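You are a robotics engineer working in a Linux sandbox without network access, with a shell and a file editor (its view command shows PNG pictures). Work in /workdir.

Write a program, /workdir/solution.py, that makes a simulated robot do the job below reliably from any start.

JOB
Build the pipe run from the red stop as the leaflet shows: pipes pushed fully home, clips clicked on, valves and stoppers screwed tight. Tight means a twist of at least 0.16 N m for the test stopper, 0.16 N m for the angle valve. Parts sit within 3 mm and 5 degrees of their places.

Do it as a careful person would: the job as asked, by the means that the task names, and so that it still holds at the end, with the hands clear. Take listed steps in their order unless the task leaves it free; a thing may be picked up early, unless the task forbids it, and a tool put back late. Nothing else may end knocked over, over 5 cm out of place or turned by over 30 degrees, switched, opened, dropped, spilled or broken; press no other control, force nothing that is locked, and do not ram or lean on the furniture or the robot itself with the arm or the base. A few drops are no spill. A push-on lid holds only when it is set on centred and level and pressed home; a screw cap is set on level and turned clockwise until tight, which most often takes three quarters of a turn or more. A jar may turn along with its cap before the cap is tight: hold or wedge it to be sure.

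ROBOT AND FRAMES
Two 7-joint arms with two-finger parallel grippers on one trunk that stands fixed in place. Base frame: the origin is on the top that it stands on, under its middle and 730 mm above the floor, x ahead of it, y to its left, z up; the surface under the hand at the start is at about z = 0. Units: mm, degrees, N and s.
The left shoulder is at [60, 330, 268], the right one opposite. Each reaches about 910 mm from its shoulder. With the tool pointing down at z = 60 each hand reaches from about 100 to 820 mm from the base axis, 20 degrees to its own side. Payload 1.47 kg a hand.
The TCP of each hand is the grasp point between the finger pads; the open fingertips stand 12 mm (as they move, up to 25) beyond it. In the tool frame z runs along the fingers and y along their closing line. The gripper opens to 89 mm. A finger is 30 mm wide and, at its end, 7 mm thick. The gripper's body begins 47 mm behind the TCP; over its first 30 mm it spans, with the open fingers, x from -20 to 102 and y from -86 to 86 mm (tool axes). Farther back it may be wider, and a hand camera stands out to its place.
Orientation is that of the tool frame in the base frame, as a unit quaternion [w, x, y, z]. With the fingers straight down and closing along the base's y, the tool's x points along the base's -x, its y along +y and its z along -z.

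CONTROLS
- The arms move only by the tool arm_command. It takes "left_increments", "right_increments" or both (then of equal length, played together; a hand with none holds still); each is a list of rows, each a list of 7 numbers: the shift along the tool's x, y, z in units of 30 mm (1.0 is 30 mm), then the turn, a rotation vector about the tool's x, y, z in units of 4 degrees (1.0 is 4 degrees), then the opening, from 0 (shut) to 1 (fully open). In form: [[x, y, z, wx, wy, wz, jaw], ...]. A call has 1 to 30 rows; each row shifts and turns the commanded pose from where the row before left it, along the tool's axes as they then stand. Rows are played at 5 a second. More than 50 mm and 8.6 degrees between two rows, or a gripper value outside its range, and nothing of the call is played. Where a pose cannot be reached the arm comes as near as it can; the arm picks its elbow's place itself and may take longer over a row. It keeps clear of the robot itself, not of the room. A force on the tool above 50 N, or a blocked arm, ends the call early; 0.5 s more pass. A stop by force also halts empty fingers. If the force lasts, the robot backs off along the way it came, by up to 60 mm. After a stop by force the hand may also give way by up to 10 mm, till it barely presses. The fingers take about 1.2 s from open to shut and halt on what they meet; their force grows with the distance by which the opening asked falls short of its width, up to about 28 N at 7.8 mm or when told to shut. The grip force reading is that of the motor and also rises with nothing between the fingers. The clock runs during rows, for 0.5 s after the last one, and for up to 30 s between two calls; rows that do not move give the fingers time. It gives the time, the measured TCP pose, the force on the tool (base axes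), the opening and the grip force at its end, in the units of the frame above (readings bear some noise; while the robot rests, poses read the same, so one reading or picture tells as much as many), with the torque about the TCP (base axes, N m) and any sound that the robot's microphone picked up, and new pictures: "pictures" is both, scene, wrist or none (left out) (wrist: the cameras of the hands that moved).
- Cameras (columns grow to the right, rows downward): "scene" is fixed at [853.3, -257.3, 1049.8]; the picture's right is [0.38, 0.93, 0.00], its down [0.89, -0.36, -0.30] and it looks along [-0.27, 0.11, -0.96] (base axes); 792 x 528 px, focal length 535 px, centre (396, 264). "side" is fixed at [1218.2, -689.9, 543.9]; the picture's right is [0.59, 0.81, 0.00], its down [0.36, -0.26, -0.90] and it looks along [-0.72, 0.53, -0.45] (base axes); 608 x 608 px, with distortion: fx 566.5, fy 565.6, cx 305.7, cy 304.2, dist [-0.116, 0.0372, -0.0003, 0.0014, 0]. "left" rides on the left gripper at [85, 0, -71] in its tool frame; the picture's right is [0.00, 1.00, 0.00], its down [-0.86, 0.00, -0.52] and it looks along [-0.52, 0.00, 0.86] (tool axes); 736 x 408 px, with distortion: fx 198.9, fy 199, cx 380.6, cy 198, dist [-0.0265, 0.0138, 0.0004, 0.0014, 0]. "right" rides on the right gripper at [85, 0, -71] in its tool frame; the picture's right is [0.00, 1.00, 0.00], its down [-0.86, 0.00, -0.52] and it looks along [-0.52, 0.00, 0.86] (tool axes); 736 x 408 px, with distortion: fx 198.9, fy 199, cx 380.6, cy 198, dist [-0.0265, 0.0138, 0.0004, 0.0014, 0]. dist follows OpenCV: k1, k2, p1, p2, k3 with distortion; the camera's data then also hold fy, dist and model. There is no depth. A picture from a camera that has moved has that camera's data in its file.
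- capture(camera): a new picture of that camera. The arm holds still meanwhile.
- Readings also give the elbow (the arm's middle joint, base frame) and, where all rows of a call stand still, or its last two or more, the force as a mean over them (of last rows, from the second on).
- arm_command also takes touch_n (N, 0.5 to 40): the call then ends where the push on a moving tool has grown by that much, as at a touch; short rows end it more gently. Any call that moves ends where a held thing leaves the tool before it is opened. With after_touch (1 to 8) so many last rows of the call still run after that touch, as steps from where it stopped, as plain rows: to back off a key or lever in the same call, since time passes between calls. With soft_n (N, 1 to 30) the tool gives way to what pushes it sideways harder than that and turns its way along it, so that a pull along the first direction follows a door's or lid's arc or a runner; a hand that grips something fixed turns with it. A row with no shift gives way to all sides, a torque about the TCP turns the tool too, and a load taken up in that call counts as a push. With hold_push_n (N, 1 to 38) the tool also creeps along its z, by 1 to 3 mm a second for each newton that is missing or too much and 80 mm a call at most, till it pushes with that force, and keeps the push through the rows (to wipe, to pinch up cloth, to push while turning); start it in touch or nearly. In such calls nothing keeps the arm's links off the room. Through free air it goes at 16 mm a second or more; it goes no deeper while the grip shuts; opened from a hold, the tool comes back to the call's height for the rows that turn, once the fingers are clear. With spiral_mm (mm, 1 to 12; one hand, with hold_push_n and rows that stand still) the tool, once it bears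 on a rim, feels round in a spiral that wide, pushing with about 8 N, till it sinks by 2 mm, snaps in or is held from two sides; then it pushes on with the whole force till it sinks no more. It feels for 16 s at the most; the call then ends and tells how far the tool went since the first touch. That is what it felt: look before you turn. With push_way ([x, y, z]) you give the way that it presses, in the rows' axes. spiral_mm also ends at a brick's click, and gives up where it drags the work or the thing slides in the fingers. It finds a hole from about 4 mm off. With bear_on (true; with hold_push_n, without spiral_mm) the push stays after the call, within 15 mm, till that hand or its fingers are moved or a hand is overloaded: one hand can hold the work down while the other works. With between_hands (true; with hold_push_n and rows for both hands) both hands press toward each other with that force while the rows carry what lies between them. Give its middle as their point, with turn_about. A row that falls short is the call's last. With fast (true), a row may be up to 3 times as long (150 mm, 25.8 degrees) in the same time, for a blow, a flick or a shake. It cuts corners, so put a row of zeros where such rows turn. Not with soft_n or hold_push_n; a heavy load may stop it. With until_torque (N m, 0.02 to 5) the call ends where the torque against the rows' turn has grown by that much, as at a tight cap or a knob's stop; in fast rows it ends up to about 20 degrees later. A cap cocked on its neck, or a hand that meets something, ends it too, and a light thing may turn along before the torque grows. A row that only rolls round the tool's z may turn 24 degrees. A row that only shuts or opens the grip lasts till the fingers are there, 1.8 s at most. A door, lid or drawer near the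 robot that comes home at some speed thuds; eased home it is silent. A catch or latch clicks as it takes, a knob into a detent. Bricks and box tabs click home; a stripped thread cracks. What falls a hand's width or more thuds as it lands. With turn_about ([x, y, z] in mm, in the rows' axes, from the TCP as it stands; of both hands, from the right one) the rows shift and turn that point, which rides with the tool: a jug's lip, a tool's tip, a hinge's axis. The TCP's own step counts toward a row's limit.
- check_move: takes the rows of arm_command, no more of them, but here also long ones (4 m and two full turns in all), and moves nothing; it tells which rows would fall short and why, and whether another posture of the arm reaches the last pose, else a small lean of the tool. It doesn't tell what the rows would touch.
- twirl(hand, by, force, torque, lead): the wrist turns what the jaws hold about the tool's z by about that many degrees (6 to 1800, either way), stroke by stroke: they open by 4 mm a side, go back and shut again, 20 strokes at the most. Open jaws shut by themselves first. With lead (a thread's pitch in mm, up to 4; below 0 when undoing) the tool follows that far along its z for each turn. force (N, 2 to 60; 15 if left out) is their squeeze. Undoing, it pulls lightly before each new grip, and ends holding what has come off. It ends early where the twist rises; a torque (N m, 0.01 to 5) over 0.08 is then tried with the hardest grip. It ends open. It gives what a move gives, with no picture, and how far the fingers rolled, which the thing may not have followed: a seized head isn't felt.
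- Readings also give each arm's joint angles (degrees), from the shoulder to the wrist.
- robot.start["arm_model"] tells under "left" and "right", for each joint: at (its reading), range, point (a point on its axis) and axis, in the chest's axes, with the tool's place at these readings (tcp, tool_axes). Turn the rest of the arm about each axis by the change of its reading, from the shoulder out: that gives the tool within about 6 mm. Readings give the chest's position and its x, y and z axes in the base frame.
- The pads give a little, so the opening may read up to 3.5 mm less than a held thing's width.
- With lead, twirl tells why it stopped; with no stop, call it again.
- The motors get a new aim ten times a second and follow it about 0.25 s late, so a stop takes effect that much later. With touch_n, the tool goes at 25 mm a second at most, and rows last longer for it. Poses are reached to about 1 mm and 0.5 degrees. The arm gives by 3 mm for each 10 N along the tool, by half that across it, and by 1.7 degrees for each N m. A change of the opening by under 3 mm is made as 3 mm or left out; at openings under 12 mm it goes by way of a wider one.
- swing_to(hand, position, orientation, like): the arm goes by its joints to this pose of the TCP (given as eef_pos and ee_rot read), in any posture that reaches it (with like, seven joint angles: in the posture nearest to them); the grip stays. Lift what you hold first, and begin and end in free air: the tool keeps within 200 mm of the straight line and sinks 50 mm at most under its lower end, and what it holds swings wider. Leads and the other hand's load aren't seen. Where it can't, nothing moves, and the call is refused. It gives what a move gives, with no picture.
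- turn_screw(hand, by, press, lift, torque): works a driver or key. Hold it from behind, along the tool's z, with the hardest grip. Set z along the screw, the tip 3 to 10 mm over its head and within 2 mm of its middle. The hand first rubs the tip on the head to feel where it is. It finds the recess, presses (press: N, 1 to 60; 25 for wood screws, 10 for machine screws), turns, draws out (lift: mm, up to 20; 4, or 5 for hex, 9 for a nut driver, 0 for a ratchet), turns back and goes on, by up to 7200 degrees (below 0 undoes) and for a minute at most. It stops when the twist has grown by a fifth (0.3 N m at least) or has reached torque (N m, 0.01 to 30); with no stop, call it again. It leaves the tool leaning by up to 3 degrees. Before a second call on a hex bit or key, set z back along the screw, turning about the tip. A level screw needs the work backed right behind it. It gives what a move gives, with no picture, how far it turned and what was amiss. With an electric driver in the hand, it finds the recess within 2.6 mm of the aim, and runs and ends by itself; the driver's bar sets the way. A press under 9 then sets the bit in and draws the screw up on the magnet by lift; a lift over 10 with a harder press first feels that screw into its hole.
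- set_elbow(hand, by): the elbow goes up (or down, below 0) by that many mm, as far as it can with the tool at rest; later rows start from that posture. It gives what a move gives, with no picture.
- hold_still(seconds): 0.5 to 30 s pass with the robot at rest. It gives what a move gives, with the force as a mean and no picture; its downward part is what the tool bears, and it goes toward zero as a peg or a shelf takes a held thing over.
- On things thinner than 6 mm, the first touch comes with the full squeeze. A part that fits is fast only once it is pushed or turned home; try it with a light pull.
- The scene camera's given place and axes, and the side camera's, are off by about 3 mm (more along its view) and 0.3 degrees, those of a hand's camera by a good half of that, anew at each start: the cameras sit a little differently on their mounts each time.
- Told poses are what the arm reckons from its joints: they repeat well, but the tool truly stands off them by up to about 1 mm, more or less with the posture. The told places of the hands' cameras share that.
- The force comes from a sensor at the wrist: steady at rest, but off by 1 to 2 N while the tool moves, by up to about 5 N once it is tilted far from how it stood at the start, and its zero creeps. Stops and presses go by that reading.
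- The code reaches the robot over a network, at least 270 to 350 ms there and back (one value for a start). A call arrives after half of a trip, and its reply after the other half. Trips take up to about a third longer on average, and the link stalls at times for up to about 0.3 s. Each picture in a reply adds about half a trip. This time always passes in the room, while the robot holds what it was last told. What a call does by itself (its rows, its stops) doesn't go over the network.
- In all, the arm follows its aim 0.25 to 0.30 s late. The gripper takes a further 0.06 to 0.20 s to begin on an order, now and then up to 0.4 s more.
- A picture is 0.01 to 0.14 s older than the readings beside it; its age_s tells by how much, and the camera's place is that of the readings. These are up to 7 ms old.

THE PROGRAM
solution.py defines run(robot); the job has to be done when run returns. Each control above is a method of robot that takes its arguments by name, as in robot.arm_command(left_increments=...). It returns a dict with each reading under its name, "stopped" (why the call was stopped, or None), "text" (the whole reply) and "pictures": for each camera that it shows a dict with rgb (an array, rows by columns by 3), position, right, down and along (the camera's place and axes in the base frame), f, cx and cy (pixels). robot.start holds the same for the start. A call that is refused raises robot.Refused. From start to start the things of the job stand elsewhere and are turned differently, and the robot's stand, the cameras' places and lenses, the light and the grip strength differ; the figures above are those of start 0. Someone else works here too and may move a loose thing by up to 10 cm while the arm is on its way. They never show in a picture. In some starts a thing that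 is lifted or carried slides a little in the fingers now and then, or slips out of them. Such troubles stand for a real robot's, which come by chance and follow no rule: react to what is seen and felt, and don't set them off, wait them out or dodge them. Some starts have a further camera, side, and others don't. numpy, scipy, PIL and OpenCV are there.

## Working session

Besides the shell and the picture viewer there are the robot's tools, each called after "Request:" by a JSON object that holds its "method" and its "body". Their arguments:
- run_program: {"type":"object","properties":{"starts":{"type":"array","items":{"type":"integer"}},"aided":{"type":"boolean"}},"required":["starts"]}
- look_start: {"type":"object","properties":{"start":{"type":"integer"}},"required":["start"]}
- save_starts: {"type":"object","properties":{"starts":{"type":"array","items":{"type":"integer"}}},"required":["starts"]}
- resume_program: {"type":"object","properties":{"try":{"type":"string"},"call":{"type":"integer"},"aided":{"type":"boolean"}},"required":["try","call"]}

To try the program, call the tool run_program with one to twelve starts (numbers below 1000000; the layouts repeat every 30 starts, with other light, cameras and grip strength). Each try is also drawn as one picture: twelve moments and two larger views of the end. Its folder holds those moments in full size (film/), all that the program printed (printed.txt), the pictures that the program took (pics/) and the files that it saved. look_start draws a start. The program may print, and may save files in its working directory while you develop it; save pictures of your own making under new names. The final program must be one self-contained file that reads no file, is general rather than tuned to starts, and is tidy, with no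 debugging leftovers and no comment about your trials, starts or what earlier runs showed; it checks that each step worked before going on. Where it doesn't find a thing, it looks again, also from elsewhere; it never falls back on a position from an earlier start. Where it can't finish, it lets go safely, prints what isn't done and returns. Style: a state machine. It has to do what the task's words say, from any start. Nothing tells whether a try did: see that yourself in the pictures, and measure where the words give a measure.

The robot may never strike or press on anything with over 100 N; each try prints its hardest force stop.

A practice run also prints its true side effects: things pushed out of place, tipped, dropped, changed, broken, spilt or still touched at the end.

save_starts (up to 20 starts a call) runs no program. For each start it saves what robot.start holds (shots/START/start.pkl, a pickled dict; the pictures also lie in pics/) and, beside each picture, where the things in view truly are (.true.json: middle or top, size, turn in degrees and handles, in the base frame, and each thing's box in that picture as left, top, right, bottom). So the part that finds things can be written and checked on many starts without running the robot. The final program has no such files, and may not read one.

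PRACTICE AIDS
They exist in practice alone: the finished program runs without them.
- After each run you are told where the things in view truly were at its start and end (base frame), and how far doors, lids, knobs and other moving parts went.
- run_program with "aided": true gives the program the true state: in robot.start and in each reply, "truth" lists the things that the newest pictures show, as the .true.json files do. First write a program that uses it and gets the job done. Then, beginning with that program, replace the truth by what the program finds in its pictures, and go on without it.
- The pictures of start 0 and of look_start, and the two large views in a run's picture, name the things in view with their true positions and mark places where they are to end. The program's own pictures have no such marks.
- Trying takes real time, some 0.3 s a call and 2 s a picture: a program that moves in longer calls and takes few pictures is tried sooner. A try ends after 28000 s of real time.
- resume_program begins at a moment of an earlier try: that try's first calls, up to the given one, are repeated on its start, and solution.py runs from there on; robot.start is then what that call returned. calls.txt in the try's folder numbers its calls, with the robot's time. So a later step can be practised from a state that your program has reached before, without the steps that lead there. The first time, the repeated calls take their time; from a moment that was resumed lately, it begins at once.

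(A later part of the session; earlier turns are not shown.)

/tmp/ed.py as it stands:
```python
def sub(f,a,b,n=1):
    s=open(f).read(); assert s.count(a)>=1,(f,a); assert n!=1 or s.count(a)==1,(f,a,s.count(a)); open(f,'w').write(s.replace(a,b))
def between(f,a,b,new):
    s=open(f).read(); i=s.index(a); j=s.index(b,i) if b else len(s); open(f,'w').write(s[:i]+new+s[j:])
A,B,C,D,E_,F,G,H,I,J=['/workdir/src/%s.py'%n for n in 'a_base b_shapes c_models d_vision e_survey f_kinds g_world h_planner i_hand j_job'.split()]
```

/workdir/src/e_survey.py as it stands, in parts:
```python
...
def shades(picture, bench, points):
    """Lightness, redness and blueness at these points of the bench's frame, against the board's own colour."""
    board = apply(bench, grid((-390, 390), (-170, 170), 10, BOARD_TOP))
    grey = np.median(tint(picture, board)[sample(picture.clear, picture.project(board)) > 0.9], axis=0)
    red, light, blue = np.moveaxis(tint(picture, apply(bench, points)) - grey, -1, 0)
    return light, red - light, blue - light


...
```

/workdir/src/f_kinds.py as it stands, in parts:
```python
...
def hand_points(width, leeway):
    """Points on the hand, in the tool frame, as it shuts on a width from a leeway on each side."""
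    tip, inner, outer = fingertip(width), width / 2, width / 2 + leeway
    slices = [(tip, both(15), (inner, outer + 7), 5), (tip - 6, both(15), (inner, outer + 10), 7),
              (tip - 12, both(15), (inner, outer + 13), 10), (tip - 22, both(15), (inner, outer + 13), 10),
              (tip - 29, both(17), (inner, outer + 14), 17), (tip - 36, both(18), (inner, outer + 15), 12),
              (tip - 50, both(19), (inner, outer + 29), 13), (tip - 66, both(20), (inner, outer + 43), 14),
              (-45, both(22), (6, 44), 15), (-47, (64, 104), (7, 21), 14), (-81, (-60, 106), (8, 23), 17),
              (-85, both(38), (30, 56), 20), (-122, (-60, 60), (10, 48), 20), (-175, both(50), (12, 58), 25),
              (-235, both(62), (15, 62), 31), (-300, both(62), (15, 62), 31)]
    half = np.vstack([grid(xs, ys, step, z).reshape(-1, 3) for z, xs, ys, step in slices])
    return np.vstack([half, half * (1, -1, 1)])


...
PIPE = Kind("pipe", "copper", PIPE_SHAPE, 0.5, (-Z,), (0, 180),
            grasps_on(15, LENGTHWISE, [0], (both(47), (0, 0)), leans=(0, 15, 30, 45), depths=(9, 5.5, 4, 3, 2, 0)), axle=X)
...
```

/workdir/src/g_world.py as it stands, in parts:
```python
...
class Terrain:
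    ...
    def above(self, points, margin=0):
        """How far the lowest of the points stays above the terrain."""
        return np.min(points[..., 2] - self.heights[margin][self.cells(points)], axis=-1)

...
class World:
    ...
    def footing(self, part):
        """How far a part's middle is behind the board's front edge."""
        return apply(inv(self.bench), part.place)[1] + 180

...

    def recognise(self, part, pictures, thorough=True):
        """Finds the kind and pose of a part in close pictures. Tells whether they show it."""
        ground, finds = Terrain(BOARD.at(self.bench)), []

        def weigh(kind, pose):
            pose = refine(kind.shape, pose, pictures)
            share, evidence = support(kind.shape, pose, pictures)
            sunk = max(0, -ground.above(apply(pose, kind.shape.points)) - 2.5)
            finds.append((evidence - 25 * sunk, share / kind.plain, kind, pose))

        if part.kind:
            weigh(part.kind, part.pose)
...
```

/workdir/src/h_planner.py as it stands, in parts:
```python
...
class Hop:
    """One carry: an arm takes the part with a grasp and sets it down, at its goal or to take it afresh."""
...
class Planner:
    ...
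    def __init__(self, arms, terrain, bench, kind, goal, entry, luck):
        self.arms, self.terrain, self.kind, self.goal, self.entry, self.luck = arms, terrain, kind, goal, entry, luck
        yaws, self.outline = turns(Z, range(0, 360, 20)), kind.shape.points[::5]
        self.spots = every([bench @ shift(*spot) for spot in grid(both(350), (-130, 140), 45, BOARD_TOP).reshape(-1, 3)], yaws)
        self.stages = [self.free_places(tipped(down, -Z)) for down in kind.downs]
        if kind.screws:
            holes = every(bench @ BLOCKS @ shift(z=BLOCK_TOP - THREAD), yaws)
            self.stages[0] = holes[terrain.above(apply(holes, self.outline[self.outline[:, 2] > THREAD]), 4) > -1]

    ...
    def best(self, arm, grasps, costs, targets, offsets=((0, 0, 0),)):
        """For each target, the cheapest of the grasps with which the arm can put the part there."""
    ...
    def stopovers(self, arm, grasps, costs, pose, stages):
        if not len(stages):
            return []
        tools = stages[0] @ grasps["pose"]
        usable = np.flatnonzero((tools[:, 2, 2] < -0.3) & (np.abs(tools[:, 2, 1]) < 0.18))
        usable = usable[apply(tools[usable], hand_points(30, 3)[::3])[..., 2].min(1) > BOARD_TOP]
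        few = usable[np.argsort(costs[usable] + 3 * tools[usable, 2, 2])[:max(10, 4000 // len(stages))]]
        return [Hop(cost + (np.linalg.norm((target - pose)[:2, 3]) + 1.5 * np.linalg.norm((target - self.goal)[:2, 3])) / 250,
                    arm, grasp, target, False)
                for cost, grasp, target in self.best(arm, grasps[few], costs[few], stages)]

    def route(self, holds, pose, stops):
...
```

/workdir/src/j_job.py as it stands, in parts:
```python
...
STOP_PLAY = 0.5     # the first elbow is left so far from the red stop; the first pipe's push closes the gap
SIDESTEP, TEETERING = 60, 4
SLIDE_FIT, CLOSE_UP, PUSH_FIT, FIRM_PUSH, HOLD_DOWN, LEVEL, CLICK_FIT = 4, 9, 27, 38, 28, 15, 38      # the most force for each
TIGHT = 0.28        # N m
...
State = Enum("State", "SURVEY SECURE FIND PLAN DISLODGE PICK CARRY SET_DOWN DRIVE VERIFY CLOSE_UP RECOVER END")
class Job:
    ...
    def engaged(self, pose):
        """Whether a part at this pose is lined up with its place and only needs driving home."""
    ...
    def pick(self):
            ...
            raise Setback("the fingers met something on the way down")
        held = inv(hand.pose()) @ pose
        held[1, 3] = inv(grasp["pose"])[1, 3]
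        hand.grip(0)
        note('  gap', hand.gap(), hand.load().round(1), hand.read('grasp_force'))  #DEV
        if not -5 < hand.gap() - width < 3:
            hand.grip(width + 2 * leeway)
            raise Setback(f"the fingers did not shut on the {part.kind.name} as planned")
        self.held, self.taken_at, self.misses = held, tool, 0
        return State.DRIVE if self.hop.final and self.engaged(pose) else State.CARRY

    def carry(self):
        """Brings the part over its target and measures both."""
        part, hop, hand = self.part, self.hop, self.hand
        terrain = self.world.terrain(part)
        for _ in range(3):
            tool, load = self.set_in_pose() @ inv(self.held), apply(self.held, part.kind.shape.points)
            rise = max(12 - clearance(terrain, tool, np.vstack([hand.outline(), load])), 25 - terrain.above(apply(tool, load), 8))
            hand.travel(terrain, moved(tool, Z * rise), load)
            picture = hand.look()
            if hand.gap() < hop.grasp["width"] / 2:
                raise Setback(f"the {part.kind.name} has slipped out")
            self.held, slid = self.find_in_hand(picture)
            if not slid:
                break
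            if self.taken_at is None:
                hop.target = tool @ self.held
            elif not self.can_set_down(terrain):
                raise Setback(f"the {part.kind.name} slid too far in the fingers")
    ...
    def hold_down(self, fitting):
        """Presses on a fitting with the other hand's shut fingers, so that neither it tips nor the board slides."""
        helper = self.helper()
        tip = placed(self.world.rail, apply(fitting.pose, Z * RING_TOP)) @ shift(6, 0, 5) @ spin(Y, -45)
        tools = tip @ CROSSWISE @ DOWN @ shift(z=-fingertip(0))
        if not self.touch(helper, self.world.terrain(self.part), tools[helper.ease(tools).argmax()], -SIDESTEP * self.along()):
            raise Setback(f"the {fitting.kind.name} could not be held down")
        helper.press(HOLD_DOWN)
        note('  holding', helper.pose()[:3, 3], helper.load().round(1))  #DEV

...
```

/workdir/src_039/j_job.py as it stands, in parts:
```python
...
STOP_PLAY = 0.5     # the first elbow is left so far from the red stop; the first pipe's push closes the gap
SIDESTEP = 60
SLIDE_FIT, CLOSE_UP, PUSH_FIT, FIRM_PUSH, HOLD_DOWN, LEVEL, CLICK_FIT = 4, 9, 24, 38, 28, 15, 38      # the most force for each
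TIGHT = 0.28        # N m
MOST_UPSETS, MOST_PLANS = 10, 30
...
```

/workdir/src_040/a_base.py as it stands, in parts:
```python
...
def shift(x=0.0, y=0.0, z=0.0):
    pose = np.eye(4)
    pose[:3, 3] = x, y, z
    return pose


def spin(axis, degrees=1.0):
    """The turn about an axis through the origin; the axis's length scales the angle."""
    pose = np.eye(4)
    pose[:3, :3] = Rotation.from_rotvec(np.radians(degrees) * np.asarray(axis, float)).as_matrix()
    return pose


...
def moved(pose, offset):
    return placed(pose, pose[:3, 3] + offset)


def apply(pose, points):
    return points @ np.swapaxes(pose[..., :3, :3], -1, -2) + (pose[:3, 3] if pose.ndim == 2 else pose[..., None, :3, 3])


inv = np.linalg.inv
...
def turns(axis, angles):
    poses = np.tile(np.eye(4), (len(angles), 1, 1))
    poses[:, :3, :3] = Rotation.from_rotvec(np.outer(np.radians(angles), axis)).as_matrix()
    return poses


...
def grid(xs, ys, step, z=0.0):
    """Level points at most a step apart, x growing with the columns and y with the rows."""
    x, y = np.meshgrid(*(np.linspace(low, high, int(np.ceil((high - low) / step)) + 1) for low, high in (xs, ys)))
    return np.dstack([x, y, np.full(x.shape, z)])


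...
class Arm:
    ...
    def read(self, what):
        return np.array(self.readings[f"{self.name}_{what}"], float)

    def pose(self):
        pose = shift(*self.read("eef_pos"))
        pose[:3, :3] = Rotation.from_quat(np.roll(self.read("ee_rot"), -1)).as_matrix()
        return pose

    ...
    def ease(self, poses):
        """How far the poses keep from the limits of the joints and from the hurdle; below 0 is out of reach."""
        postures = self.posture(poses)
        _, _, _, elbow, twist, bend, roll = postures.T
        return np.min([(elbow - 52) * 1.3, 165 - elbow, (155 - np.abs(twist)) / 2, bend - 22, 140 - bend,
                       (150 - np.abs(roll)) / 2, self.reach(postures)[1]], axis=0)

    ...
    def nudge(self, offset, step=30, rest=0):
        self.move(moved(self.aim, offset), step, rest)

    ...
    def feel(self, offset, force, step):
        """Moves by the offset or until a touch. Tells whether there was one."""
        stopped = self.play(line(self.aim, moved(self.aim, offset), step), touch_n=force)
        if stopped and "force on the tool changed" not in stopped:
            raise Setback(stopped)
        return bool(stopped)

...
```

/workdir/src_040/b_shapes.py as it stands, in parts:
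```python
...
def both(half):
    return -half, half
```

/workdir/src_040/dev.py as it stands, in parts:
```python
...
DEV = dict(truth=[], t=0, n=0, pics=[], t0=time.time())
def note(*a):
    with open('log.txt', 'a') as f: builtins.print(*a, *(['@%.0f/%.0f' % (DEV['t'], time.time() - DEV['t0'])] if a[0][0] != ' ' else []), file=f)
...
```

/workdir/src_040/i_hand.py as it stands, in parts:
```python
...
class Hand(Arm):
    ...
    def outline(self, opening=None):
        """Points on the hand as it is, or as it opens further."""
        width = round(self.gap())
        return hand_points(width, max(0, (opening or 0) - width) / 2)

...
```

```bash
cd /workdir; rm -rf src_042; cp -r src src_042; cat > /tmp/e1.py <<'E'
exec(open('/tmp/ed.py').read())
sub(J,"@ shift(6, 0, 5) @ spin(Y, -45)","@ shift(6, 0, 2.8) @ spin(Y, -45)")
sub(F,"""(tip - 12, both(15), (inner, outer + 13), 10), (tip - 22, both(15), (inner, outer + 13), 10),
""","""(tip - 12, both(15), (inner, outer + 13), 10), (tip - 17, both(15), (inner, outer + 13), 10),
              (tip - 22, both(15), (inner, outer + 13), 10),
""")
sub(G,"""            sunk = max(0, -ground.above(apply(pose, kind.shape.points)) - 2.5)
""","""            sunk = max(0, -ground.above(apply(pose, kind.shape.points)) - 2.5)
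            if kind is PIPE and not self.coppery(pose, pictures):       # any two long edges look like a pipe
                share = evidence = 0
""")
sub(G,"""    def recognise(self, part""","""    def coppery(self, pose, pictures):
        \"\"\"Whether one of the pictures shows copper along a pipe at this pose; in others it may shine white.\"\"\"
        axis = apply(inv(self.bench) @ pose, grid(both(42), (0, 0), 6))
        return max(np.median(shades(picture, self.bench, axis)[1]) for picture in pictures) > 0.3

    def recognise(self, part""")
sub(J,"""        self.held, self.taken_at, self.misses = held, tool, 0
        return State.DRIVE if self.hop.final and self.engaged(pose) else State.CARRY
""","""        self.held, self.taken_at, self.misses = held, tool, 0
        if self.hop.final and self.engaged(pose):
            return State.DRIVE
        if self.world.footing(part) < SAFE_FOOTING - 20:
            self.draw_in()
        return State.CARRY

    def draw_in(self):
        \"\"\"Brings the held part in from the front edge before it is lifted high, so that it could not fall off the table.\"\"\"
        hand, terrain = self.hand, self.world.terrain(self.part)
        inward = self.world.bench[:3, 1] * (SAFE_FOOTING - self.world.footing(self.part))
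        points = np.vstack([hand.outline(), apply(self.held, self.part.kind.shape.points)])
        for rise, share in sorted(product(range(10, 50, 4), (1, 0.6)), key=lambda option: option[0] - 30 * option[1]):
            path = np.array([moved(hand.pose(), Z * rise + inward * far) for far in np.linspace(0, share, 25)])
            if terrain.above(apply(path, points), 4).min() > 5 and hand.ease(path).min() > 0:
                hand.nudge(Z * rise, step=15)
                touched = hand.feel(inward * share, 6, 5)
                note('  drawn in', rise, (inward * share).round(), touched)  #DEV
                return
""")
sub(J,"                touched = hand.feel(inward * share, 6, 5)\n                note('  drawn in', rise, (inward * share).round(), touched)  #DEV","                hand.feel(inward * share, 6, 5)\n                note('  drawn in', rise, (inward * share).round(), (hand.pose() - path[-1])[:3, 3].round(1))  #DEV")
sub(J,"SIDESTEP, TEETERING = 60, 4\n","SIDESTEP = 60\nTEETERING, SAFE_FOOTING = 4, 120        # distances behind the board's front edge\n")
sub(H,"""        yaws, self.outline = turns(Z, range(0, 360, 20)), kind.shape.points[::5]
""","""        yaws, self.outline, self.bench = turns(Z, range(0, 360, 20)), kind.shape.points[::5], bench
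""")
sub(H,"""        return [Hop(cost + (np.linalg.norm((target - pose)[:2, 3]) + 1.5 * np.linalg.norm((target - self.goal)[:2, 3])) / 250,
                    arm, grasp, target, False)
                for cost, grasp, target in self.best(arm, grasps[few], costs[few], stages)]
""","""        return [Hop(cost + self.detour(pose, target), arm, grasp, target, False)
                for cost, grasp, target in self.best(arm, grasps[few], costs[few], stages)]

    def detour(self, pose, stage):
        \"\"\"What it costs to go by way of a place: the distances, and more if it is near the board's front edge.\"\"\"
        there, onward = (np.linalg.norm((stage - end)[:2, 3]) for end in (pose, self.goal))
        return (there + 1.5 * onward) / 250 + 2.5 * ((inv(self.bench) @ stage)[1, 3] < -115)
""")
E
python /tmp/e1.py; sed -n 5,18p src/f_kinds.py; cat /tmp/s20.py; cat /tmp/t22.py
```

```text
@cache
def hand_points(width, leeway):
    """Points on the hand, in the tool frame, as it shuts on a width from a leeway on each side."""
    tip, inner, outer = fingertip(width), width / 2, width / 2 + leeway
    slices = [(tip, both(15), (inner, outer + 7), 5), (tip - 6, both(15), (inner, outer + 10), 7),
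              (tip - 12, both(15), (inner, outer + 13), 10), (tip - 17, both(15), (inner, outer + 13), 10),
              (tip - 22, both(15), (inner, outer + 13), 10),
              (tip - 29, both(17), (inner, outer + 14), 17), (tip - 36, both(18), (inner, outer + 15), 12),
              (tip - 50, both(19), (inner, outer + 29), 13), (tip - 66, both(20), (inner, outer + 43), 14),
              (-45, both(22), (6, 44), 15), (-47, (64, 104), (7, 21), 14), (-81, (-60, 106), (8, 23), 17),
              (-85, both(38), (30, 56), 20), (-122, (-60, 60), (10, 48), 20), (-175, both(50), (12, 58), 25),
              (-235, both(62), (15, 62), 31), (-300, both(62), (15, 62), 31)]
    half = np.vstack([grid(xs, ys, step, z).reshape(-1, 3) for z, xs, ys, step in slices])
    return np.vstack([half, half * (1, -1, 1)])
import sys,time,resource; sys.path.insert(0,'/workdir')
t0=time.time()
from dv import *
R=pickle.load(open('/workdir/layouts.pkl','rb')); K={k.name:k for k in KINDS}; LF=pickle.load(open('/workdir/leaflets.pkl','rb'))
class A(Arm):
    def __init__(s,n,sd): s.name=n; s.shoulder=np.array([60,330.*sd,268]); s.side=sd; s.mirror=np.diag([1,-sd,1,1]); s.hurdle=None
arms=[A('left',1),A('right',-1)]
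ST=[(s.kind,s.place,s.entry) for s in leaflet_steps() if s.kind]
if __name__=='__main__':
  for s in map(int,sys.argv[1:]):
    Wb,L,Lf=R[s]; Lf=LF.get(s,Lf); L=[[K[n],P,False] for n,P in L]; rail=Wb@RAIL_ON_BENCH; txt=''; t0=time.time(); tm=0
    for a in arms: a.hurdle=Lf@LEAFLET_TOP
    def planner(part,goal,e): return Planner(arms,Terrain(BENCH.at(Wb)+RAIL.at(rail)+RAIL_BED.at(rail)+LEAFLET.at(Lf)+[q for at in CRADLE_PLACES for q in CRADLE_BULK.at(Wb@at)]+[p for l in L if l is not part for p in l[0].shape.at(l[1])]),Wb,part[0],goal,e*Y,np.zeros)
    for kind,g,e in ST:
        txt+=' '+kind.name[0]+':'; last=None
        for n in range(7):
            c=sorted([l for l in L if l[0] is kind and not l[2]],key=lambda l:(l is not last,l[1][1,3]))[:1]
            for part in c:
                t2=time.time(); pl=planner(part,rail@g,e); h=pl.plan(part[1]); tm=max(tm,time.time()-t2)
                if h: last=part; break
                txt+='x'
            else:
                b=c[0]
                for part in sorted([l for l in L if l is not b and not l[2]],key=lambda l:np.linalg.norm(l[1][:3,3]-b[1][:3,3])):
                    if np.linalg.norm(part[1][:3,3]-b[1][:3,3])>110: h=None; break
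                    pl=planner(part,part[1],0); h=pl.aside(part[1],b[1][:3,3])
                    if h: txt+='[clear %s]'%part[0].name; break
            if h is None: txt+='FAIL(%d %d)'%tuple(apply(inv(Wb),b[1][:3,3])[:2]); b[1]=rail@g; b[2]=True; break
            lw=strain(pl.terrain,h.arm,(part[1]@h.grasp['pose'])[None],h.grasp['width'][None])[1][0]
            txt+=h.arm.name[0].upper()+('%.0f'%h.cost if n==0 else '')+('n' if lw<6 else '')+('<%d>'%h.grasp['width'] if h.grasp['width']!=part[0].grasps['width'][0] else '')
            if kind is PIPE: t=h.target@h.grasp['pose']; txt+='(%d%s%.1f)'%(angle_between(t[:3,2],-Z)+.5,'+-'[int(t[1,0]<0)],36-apply(t,Z*fingertip(15))[2])
            r=min(h.arm.reach(h.arm.posture(np.array([part[1],h.target])@h.grasp['pose']))[1]); txt+='{%d}'%r if r<18 else ''
            part[1]=h.target
            if h.final: part[1]=rail@g; part[2]=True; break
    print(s,txt,'%.0fs'%(time.time()-t0),flush=True)
import sys; sys.path.insert(0,'/workdir'); sys.path.insert(0,'/tmp')
from s20 import *
from rl import *
run='037_start22'; V=load(run); pics=[picture(run,e) for e in V if e['n'] in (127,128,129)]
Wb,L,Lf=R[22]; Wb=moved(Wb,np.array([1,-2,0])); Lf=LF.get(22,Lf)
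w=World(); w.bench=Wb; w.rail=Wb@RAIL_ON_BENCH; w.leaflet=inv(Wb)@Lf
for a in arms: a.hurdle=Lf@LEAFLET_TOP; a.parked=True
p=Part('chrome',np.array([620,-104,25.])); w.parts=[p]; print(w.recognise(p,pics),p.pose.round(2))
j=Job.__new__(Job); j.world=w; j.hands=arms; j.stations=leaflet_steps(); j.todo=j.stations[10:]; j.random=np.random.default_rng(0); j.part=p
for s in j.stations[:10]: s.part=Part('x',0*X,kind=s.kind); s.part.put(w.rail@s.place); s.part.fitted=True; w.parts.append(s.part)
pl=j.planner(p)
def lean(g): return angle_between(g['pose'][...,:3,2],-Z).round()
if __name__=='__main__':
  print(Wb.round(1), len(pl.stages[0]), [len(s) for s in pl.stages])
  for a,g,c in pl.holds(p.pose):
    print(a.name,len(g),sorted(set(zip(g['width'],lean(g)))))
    for l in np.unique(lean(g)):
        k=lean(g)==l
        hs=pl.stopovers(a,g[k],c[k],p.pose,pl.stages[0]); print('  ',l,k.sum(),c[k].min().round(1),len(hs),[(round(h.cost,1),h.target[:2,3].round()) for h in sorted(hs,key=lambda h:h.cost)[:3]])
  t=time.time(); h=pl.plan(p.pose); print(h.cost,h.target.round(2), time.time()-t)
  for a,g,c in pl.holds(h.target):
    print(a.name,len(g),sorted(set(zip(g['width'],lean(g)))))
```

```bash
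cd /workdir; export OMP_NUM_THREADS=1 OPENBLAS_NUM_THREADS=1; python - <<'E'
exec(open('/tmp/ed.py').read())
between(F,"    slices = [(tip,","    half = np","""    slices = [(tip, both(15), (inner, outer + 7), 5), (tip - 6, both(15), (inner, outer + 10), 7),
              *[(tip - back, both(15), (inner, outer + 13), 10) for back in (12, 17, 22)],
              (tip - 29, both(17), (inner, outer + 14), 17), (tip - 36, both(18), (inner, outer + 15), 12),
              (tip - 50, both(19), (inner, outer + 29), 13), (tip - 66, both(20), (inner, outer + 43), 14),
              (-45, both(22), (6, 44), 15), (-47, (64, 104), (7, 21), 14), (-81, (-60, 106), (8, 23), 17),
              (-85, both(38), (30, 56), 20), (-122, (-60, 60), (10, 48), 20), (-175, both(50), (12, 58), 25),
              (-235, both(62), (15, 62), 31), (-300, both(62), (15, 62), 31)]
""")
E
(timeout 550 python /tmp/s20.py 24 25 26 27 28 29 0 1 2 3 4 5 6 7 8 > /tmp/o1.txt 2>&1 &) ; timeout 550 python /tmp/s20.py 9 10 11 12 13 14 15 16 17 18 19 20 21 22 23 > /tmp/o2.txt 2>&1; sleep 5; cat /tmp/o1.txt /tmp/o2.txt
```

```text
24  e:R3 p:L5(15+5.7) t:R3 p:L5(15+5.7) t:L3 p:L5(15+5.7) e:L3 c:L11L c:L8 c:L21L v:R14R v:L13L s:R19LR s:L37LL 56s
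25  e:R3 p:L4(15+5.7) t:R2 p:L4(15+5.7) t:L2 p:L5(15+5.7) e:R5 c:R24<36>LL c:R19LL c:L19RL v:R26<62>RR v:R24<62>LL s:R15R s:L12L 45s
26  e:L2 p:L5(15+5.7) t:R3 p:x[clear clip]L3(0+23.3)L(15+5.7) t:L7 p:L5(15+5.7) e:L3 c:L19RL c:L20RL c:L7 v:L13R v:L29LL s:R13R s:L13L 38s
27  e:R3 p:L5(15+5.7) t:R3 p:L4(15+5.7) t:L3 p:L5(15+5.7) e:R3 c:R20RR c:L14L c:R6 v:R22RR v:L49{0}LL s:L15R s:L34<44>{15}RL 51s
28  e:L3 p:L4(15+5.7) t:R2 p:L4(15+5.7) t:L6 p:L5(15+5.7) e:L3 c:R13R c:R19LR c:L23<36>L v:R13R v:L17L s:L17L s:L13L 27s
29  e:R3 p:L4(15+5.7) t:R3 p:L4(15+5.7) t:L2 p:L5(15+5.7) e:R4 c:L6 c:L9 c:L5 v:R23{13}R v:L13L s:R20RR s:L14L 34s
0  e:R3 p:L8(30-6.1) t:R2 p:L4(15+5.7) t:L2 p:L4(15+5.7) e:R3 c:R20R c:R20RR c:R5 v:R16R v:L14L s:R20RR s:L19RL 52s
1  e:R4 p:L4(15+5.7) t:R2 p:L4(15+5.7) t:L3 p:L5(15+5.7) e:L3 c:R22RR c:L13L c:L7 v:R14R v:L13L s:R23<44>RR s:L12L 34s
2  e:R6 p:L8(30-6.1) t:R3 p:L4(15+5.7) t:L2 p:L4(15+5.7) e:R3 c:R20RR c:R13L c:L27n<36>R v:R22RR v:L13L s:R21RR s:R11L 48s
3  e:R3 p:x[clear clip]R2(0-19.8)L(15+5.7) t:R3 p:L4(15+5.7) t:L3 p:L5(15+5.7) e:L3 c:R14R c:R8 c:L19RR v:R22RR v:L29<62>LL s:R13R s:R12L 34s
4  e:L3 p:L4(15+5.7) t:R3 p:L4(15+5.7) t:L3 p:L5(15+5.7) e:L2 c:R14L c:L14L c:L19L v:R13R v:L15L s:R12R s:L23<44>LL 33s
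9  e:R4 p:L4(15+5.7) t:R7 p:L4(15+5.7) t:L3 p:L5(15+5.7) e:L7 c:R6 c:R5 c:L7 v:R13R v:L23RL s:R14R s:L12L 23s
10  e:L3 p:L4(15+5.7) t:R2 p:L4(15+5.7) t:L2 p:L5(15+5.7) e:R4 c:R6 c:R6 c:R13L v:R13R v:L13L s:R22RR s:L13L 32s
11  e:L3 p:L4(15+5.7) t:R3 p:L4(15+5.7) t:L6 p:L5(15+5.7) e:L6 c:R12R c:L12L c:L19L v:R16R v:L13L s:R13R s:L20LL 34s
12  e:L3 p:L4(15+5.7) t:R2 p:L4(15+5.7) t:L3 p:L5(15+5.7) e:L3 c:R20R c:L12L c:L14L v:R15R v:L13L s:R20RR s:L16nL 37s
13  e:L2 p:L5(15+5.7) t:R2 p:L5(15+5.7) t:L3 p:L5(15+5.7) e:L13R c:R4 c:R19LR c:L20LL v:R14R v:L14L s:L13R s:L20nL 27s
14  e:R3 p:L4(15+5.7) t:R3 p:L4(15+5.7) t:L3 p:L5(15+5.7) e:L3 c:R21L c:L15L c:L20RL v:R12R v:L15L s:R12R s:L26<44>LL 41s
15  e:R3 p:L4(15+5.7) t:R2 p:L4(15+5.7) t:L3 p:L5(15+5.7) e:R2 c:R7 c:R14R c:R20LR v:R13R v:L15L s:R13R s:L20RL 37s
16  e:R6 p:L4(15+5.7) t:R2 p:L4(15+5.7) t:L3 p:L5(15+5.7) e:R2 c:R12R c:R21L c:L7 v:R22RR v:L18nL s:R13R s:L17nL 30s
17  e:L8 p:L4(15+5.7) t:R2 p:L4(15+5.7) t:L3 p:L5(15+5.7) e:R3 c:R12R c:R12R c:L7 v:R13R v:L22RL s:R22RR s:L13L 41s
18  e:R3 p:L5(15+5.7) t:R3 p:L5(15+5.7) t:L3 p:L5(15+5.7) e:L4 c:R6 c:R14R c:L6 v:R15R v:L14L s:R13R s:L13L 17s
19  e:L2 p:L5(15+5.7) t:R6 p:L5(15+5.7) t:L3 p:L5(15+5.7) e:L5 c:L5 c:R6 c:L7 v:R14R v:x[clear stopper]L2LLL s:R13R s:L12L 23s
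20  e:R3 p:L4(15+5.7) t:R2 p:L4(15+5.7) t:L3 p:L5(15+5.7) e:R3 c:R19L c:L12L c:R14L v:R16R v:L14L s:R12R s:L12L 22s
21  e:L2 p:L5(15+5.7) t:R2 p:L5(15+5.7) t:L2 p:L5(15+5.7) e:L3 c:R7n c:L6 c:L8 v:R13R v:L13L s:R12R s:L13L 16s
22  e:L3 p:L4(15+5.7) t:R2 p:L4(15+5.7) t:L3 p:L5(15+5.7) e:L3 c:R20R c:R8 c:R8 v:R22RR v:L14L s:R13R s:L20LL 39s
23  e:L3 p:L5(15+5.7) t:R2 p:L5(15+5.7) t:L3 p:L5(15+5.7) e:L3 c:L20LL c:L52{7}LRR c:L17{17}L v:L16R v:L15L s:R22<44>LR s:L14L 45s
```

```bash
cd /workdir; tail -5 /tmp/o1.txt; ps aux | grep s20 | grep -v grep | wc -l; grep -n "draw_in\|SAFE_FOOTING\|coppery\|detour" src/*.py | cut -c1-160; ./mk; wc -l solution.py
```

```text
2  e:R6 p:L8(30-6.1) t:R3 p:L4(15+5.7) t:L2 p:L4(15+5.7) e:R3 c:R20RR c:R13L c:L27n<36>R v:R22RR v:L13L s:R21RR s:R11L 48s
3  e:R3 p:x[clear clip]R2(0-19.8)L(15+5.7) t:R3 p:L4(15+5.7) t:L3 p:L5(15+5.7) e:L3 c:R14R c:R8 c:L19RR v:R22RR v:L29<62>LL s:R13R s:R12L 34s
4  e:L3 p:L4(15+5.7) t:R3 p:L4(15+5.7) t:L3 p:L5(15+5.7) e:L2 c:R14L c:L14L c:L19L v:R13R v:L15L s:R12R s:L23<44>LL 33s
5  e:R6 p:L4(15+5.7) t:R3 p:L4(15+5.7) t:L3 p:L5(15+5.7) e:R2 c:R21<36>L c:L15R c:L13R v:R25<62>RR v:L12L s:R33{9}RR s:L12L 46s
6  e:R3 p:L4(15+5.7) t:R2 p:L4(15+5.7) t:L3 p:L5(15+5.7) e:R2 c:R4 c:R19LR c:L15L v:R13R v:L14L s:R13R s:L13L 21s
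0
src/g_world.py:115:    def coppery(self, pose, pictures):
src/g_world.py:128:            if kind is PIPE and not self.coppery(pose, pictures):       # any two long edges look like a pipe
src/h_planner.py:95:        return [Hop(cost + self.detour(pose, target), arm, grasp, target, False)
src/h_planner.py:98:    def detour(self, pose, stage):
src/j_job.py:39:TEETERING, SAFE_FOOTING = 4, 120        # distances behind the board's front edge
src/j_job.py:84:        """Noise for the choices, which grows with upsets and detours so that a failed way is not simply repeated."""
src/j_job.py:331:        if self.world.footing(part) < SAFE_FOOTING - 20:
src/j_job.py:332:            self.draw_in()
src/j_job.py:335:    def draw_in(self):
src/j_job.py:338:        inward = self.world.bench[:3, 1] * (SAFE_FOOTING - self.world.footing(self.part))
1822 solution.py
```

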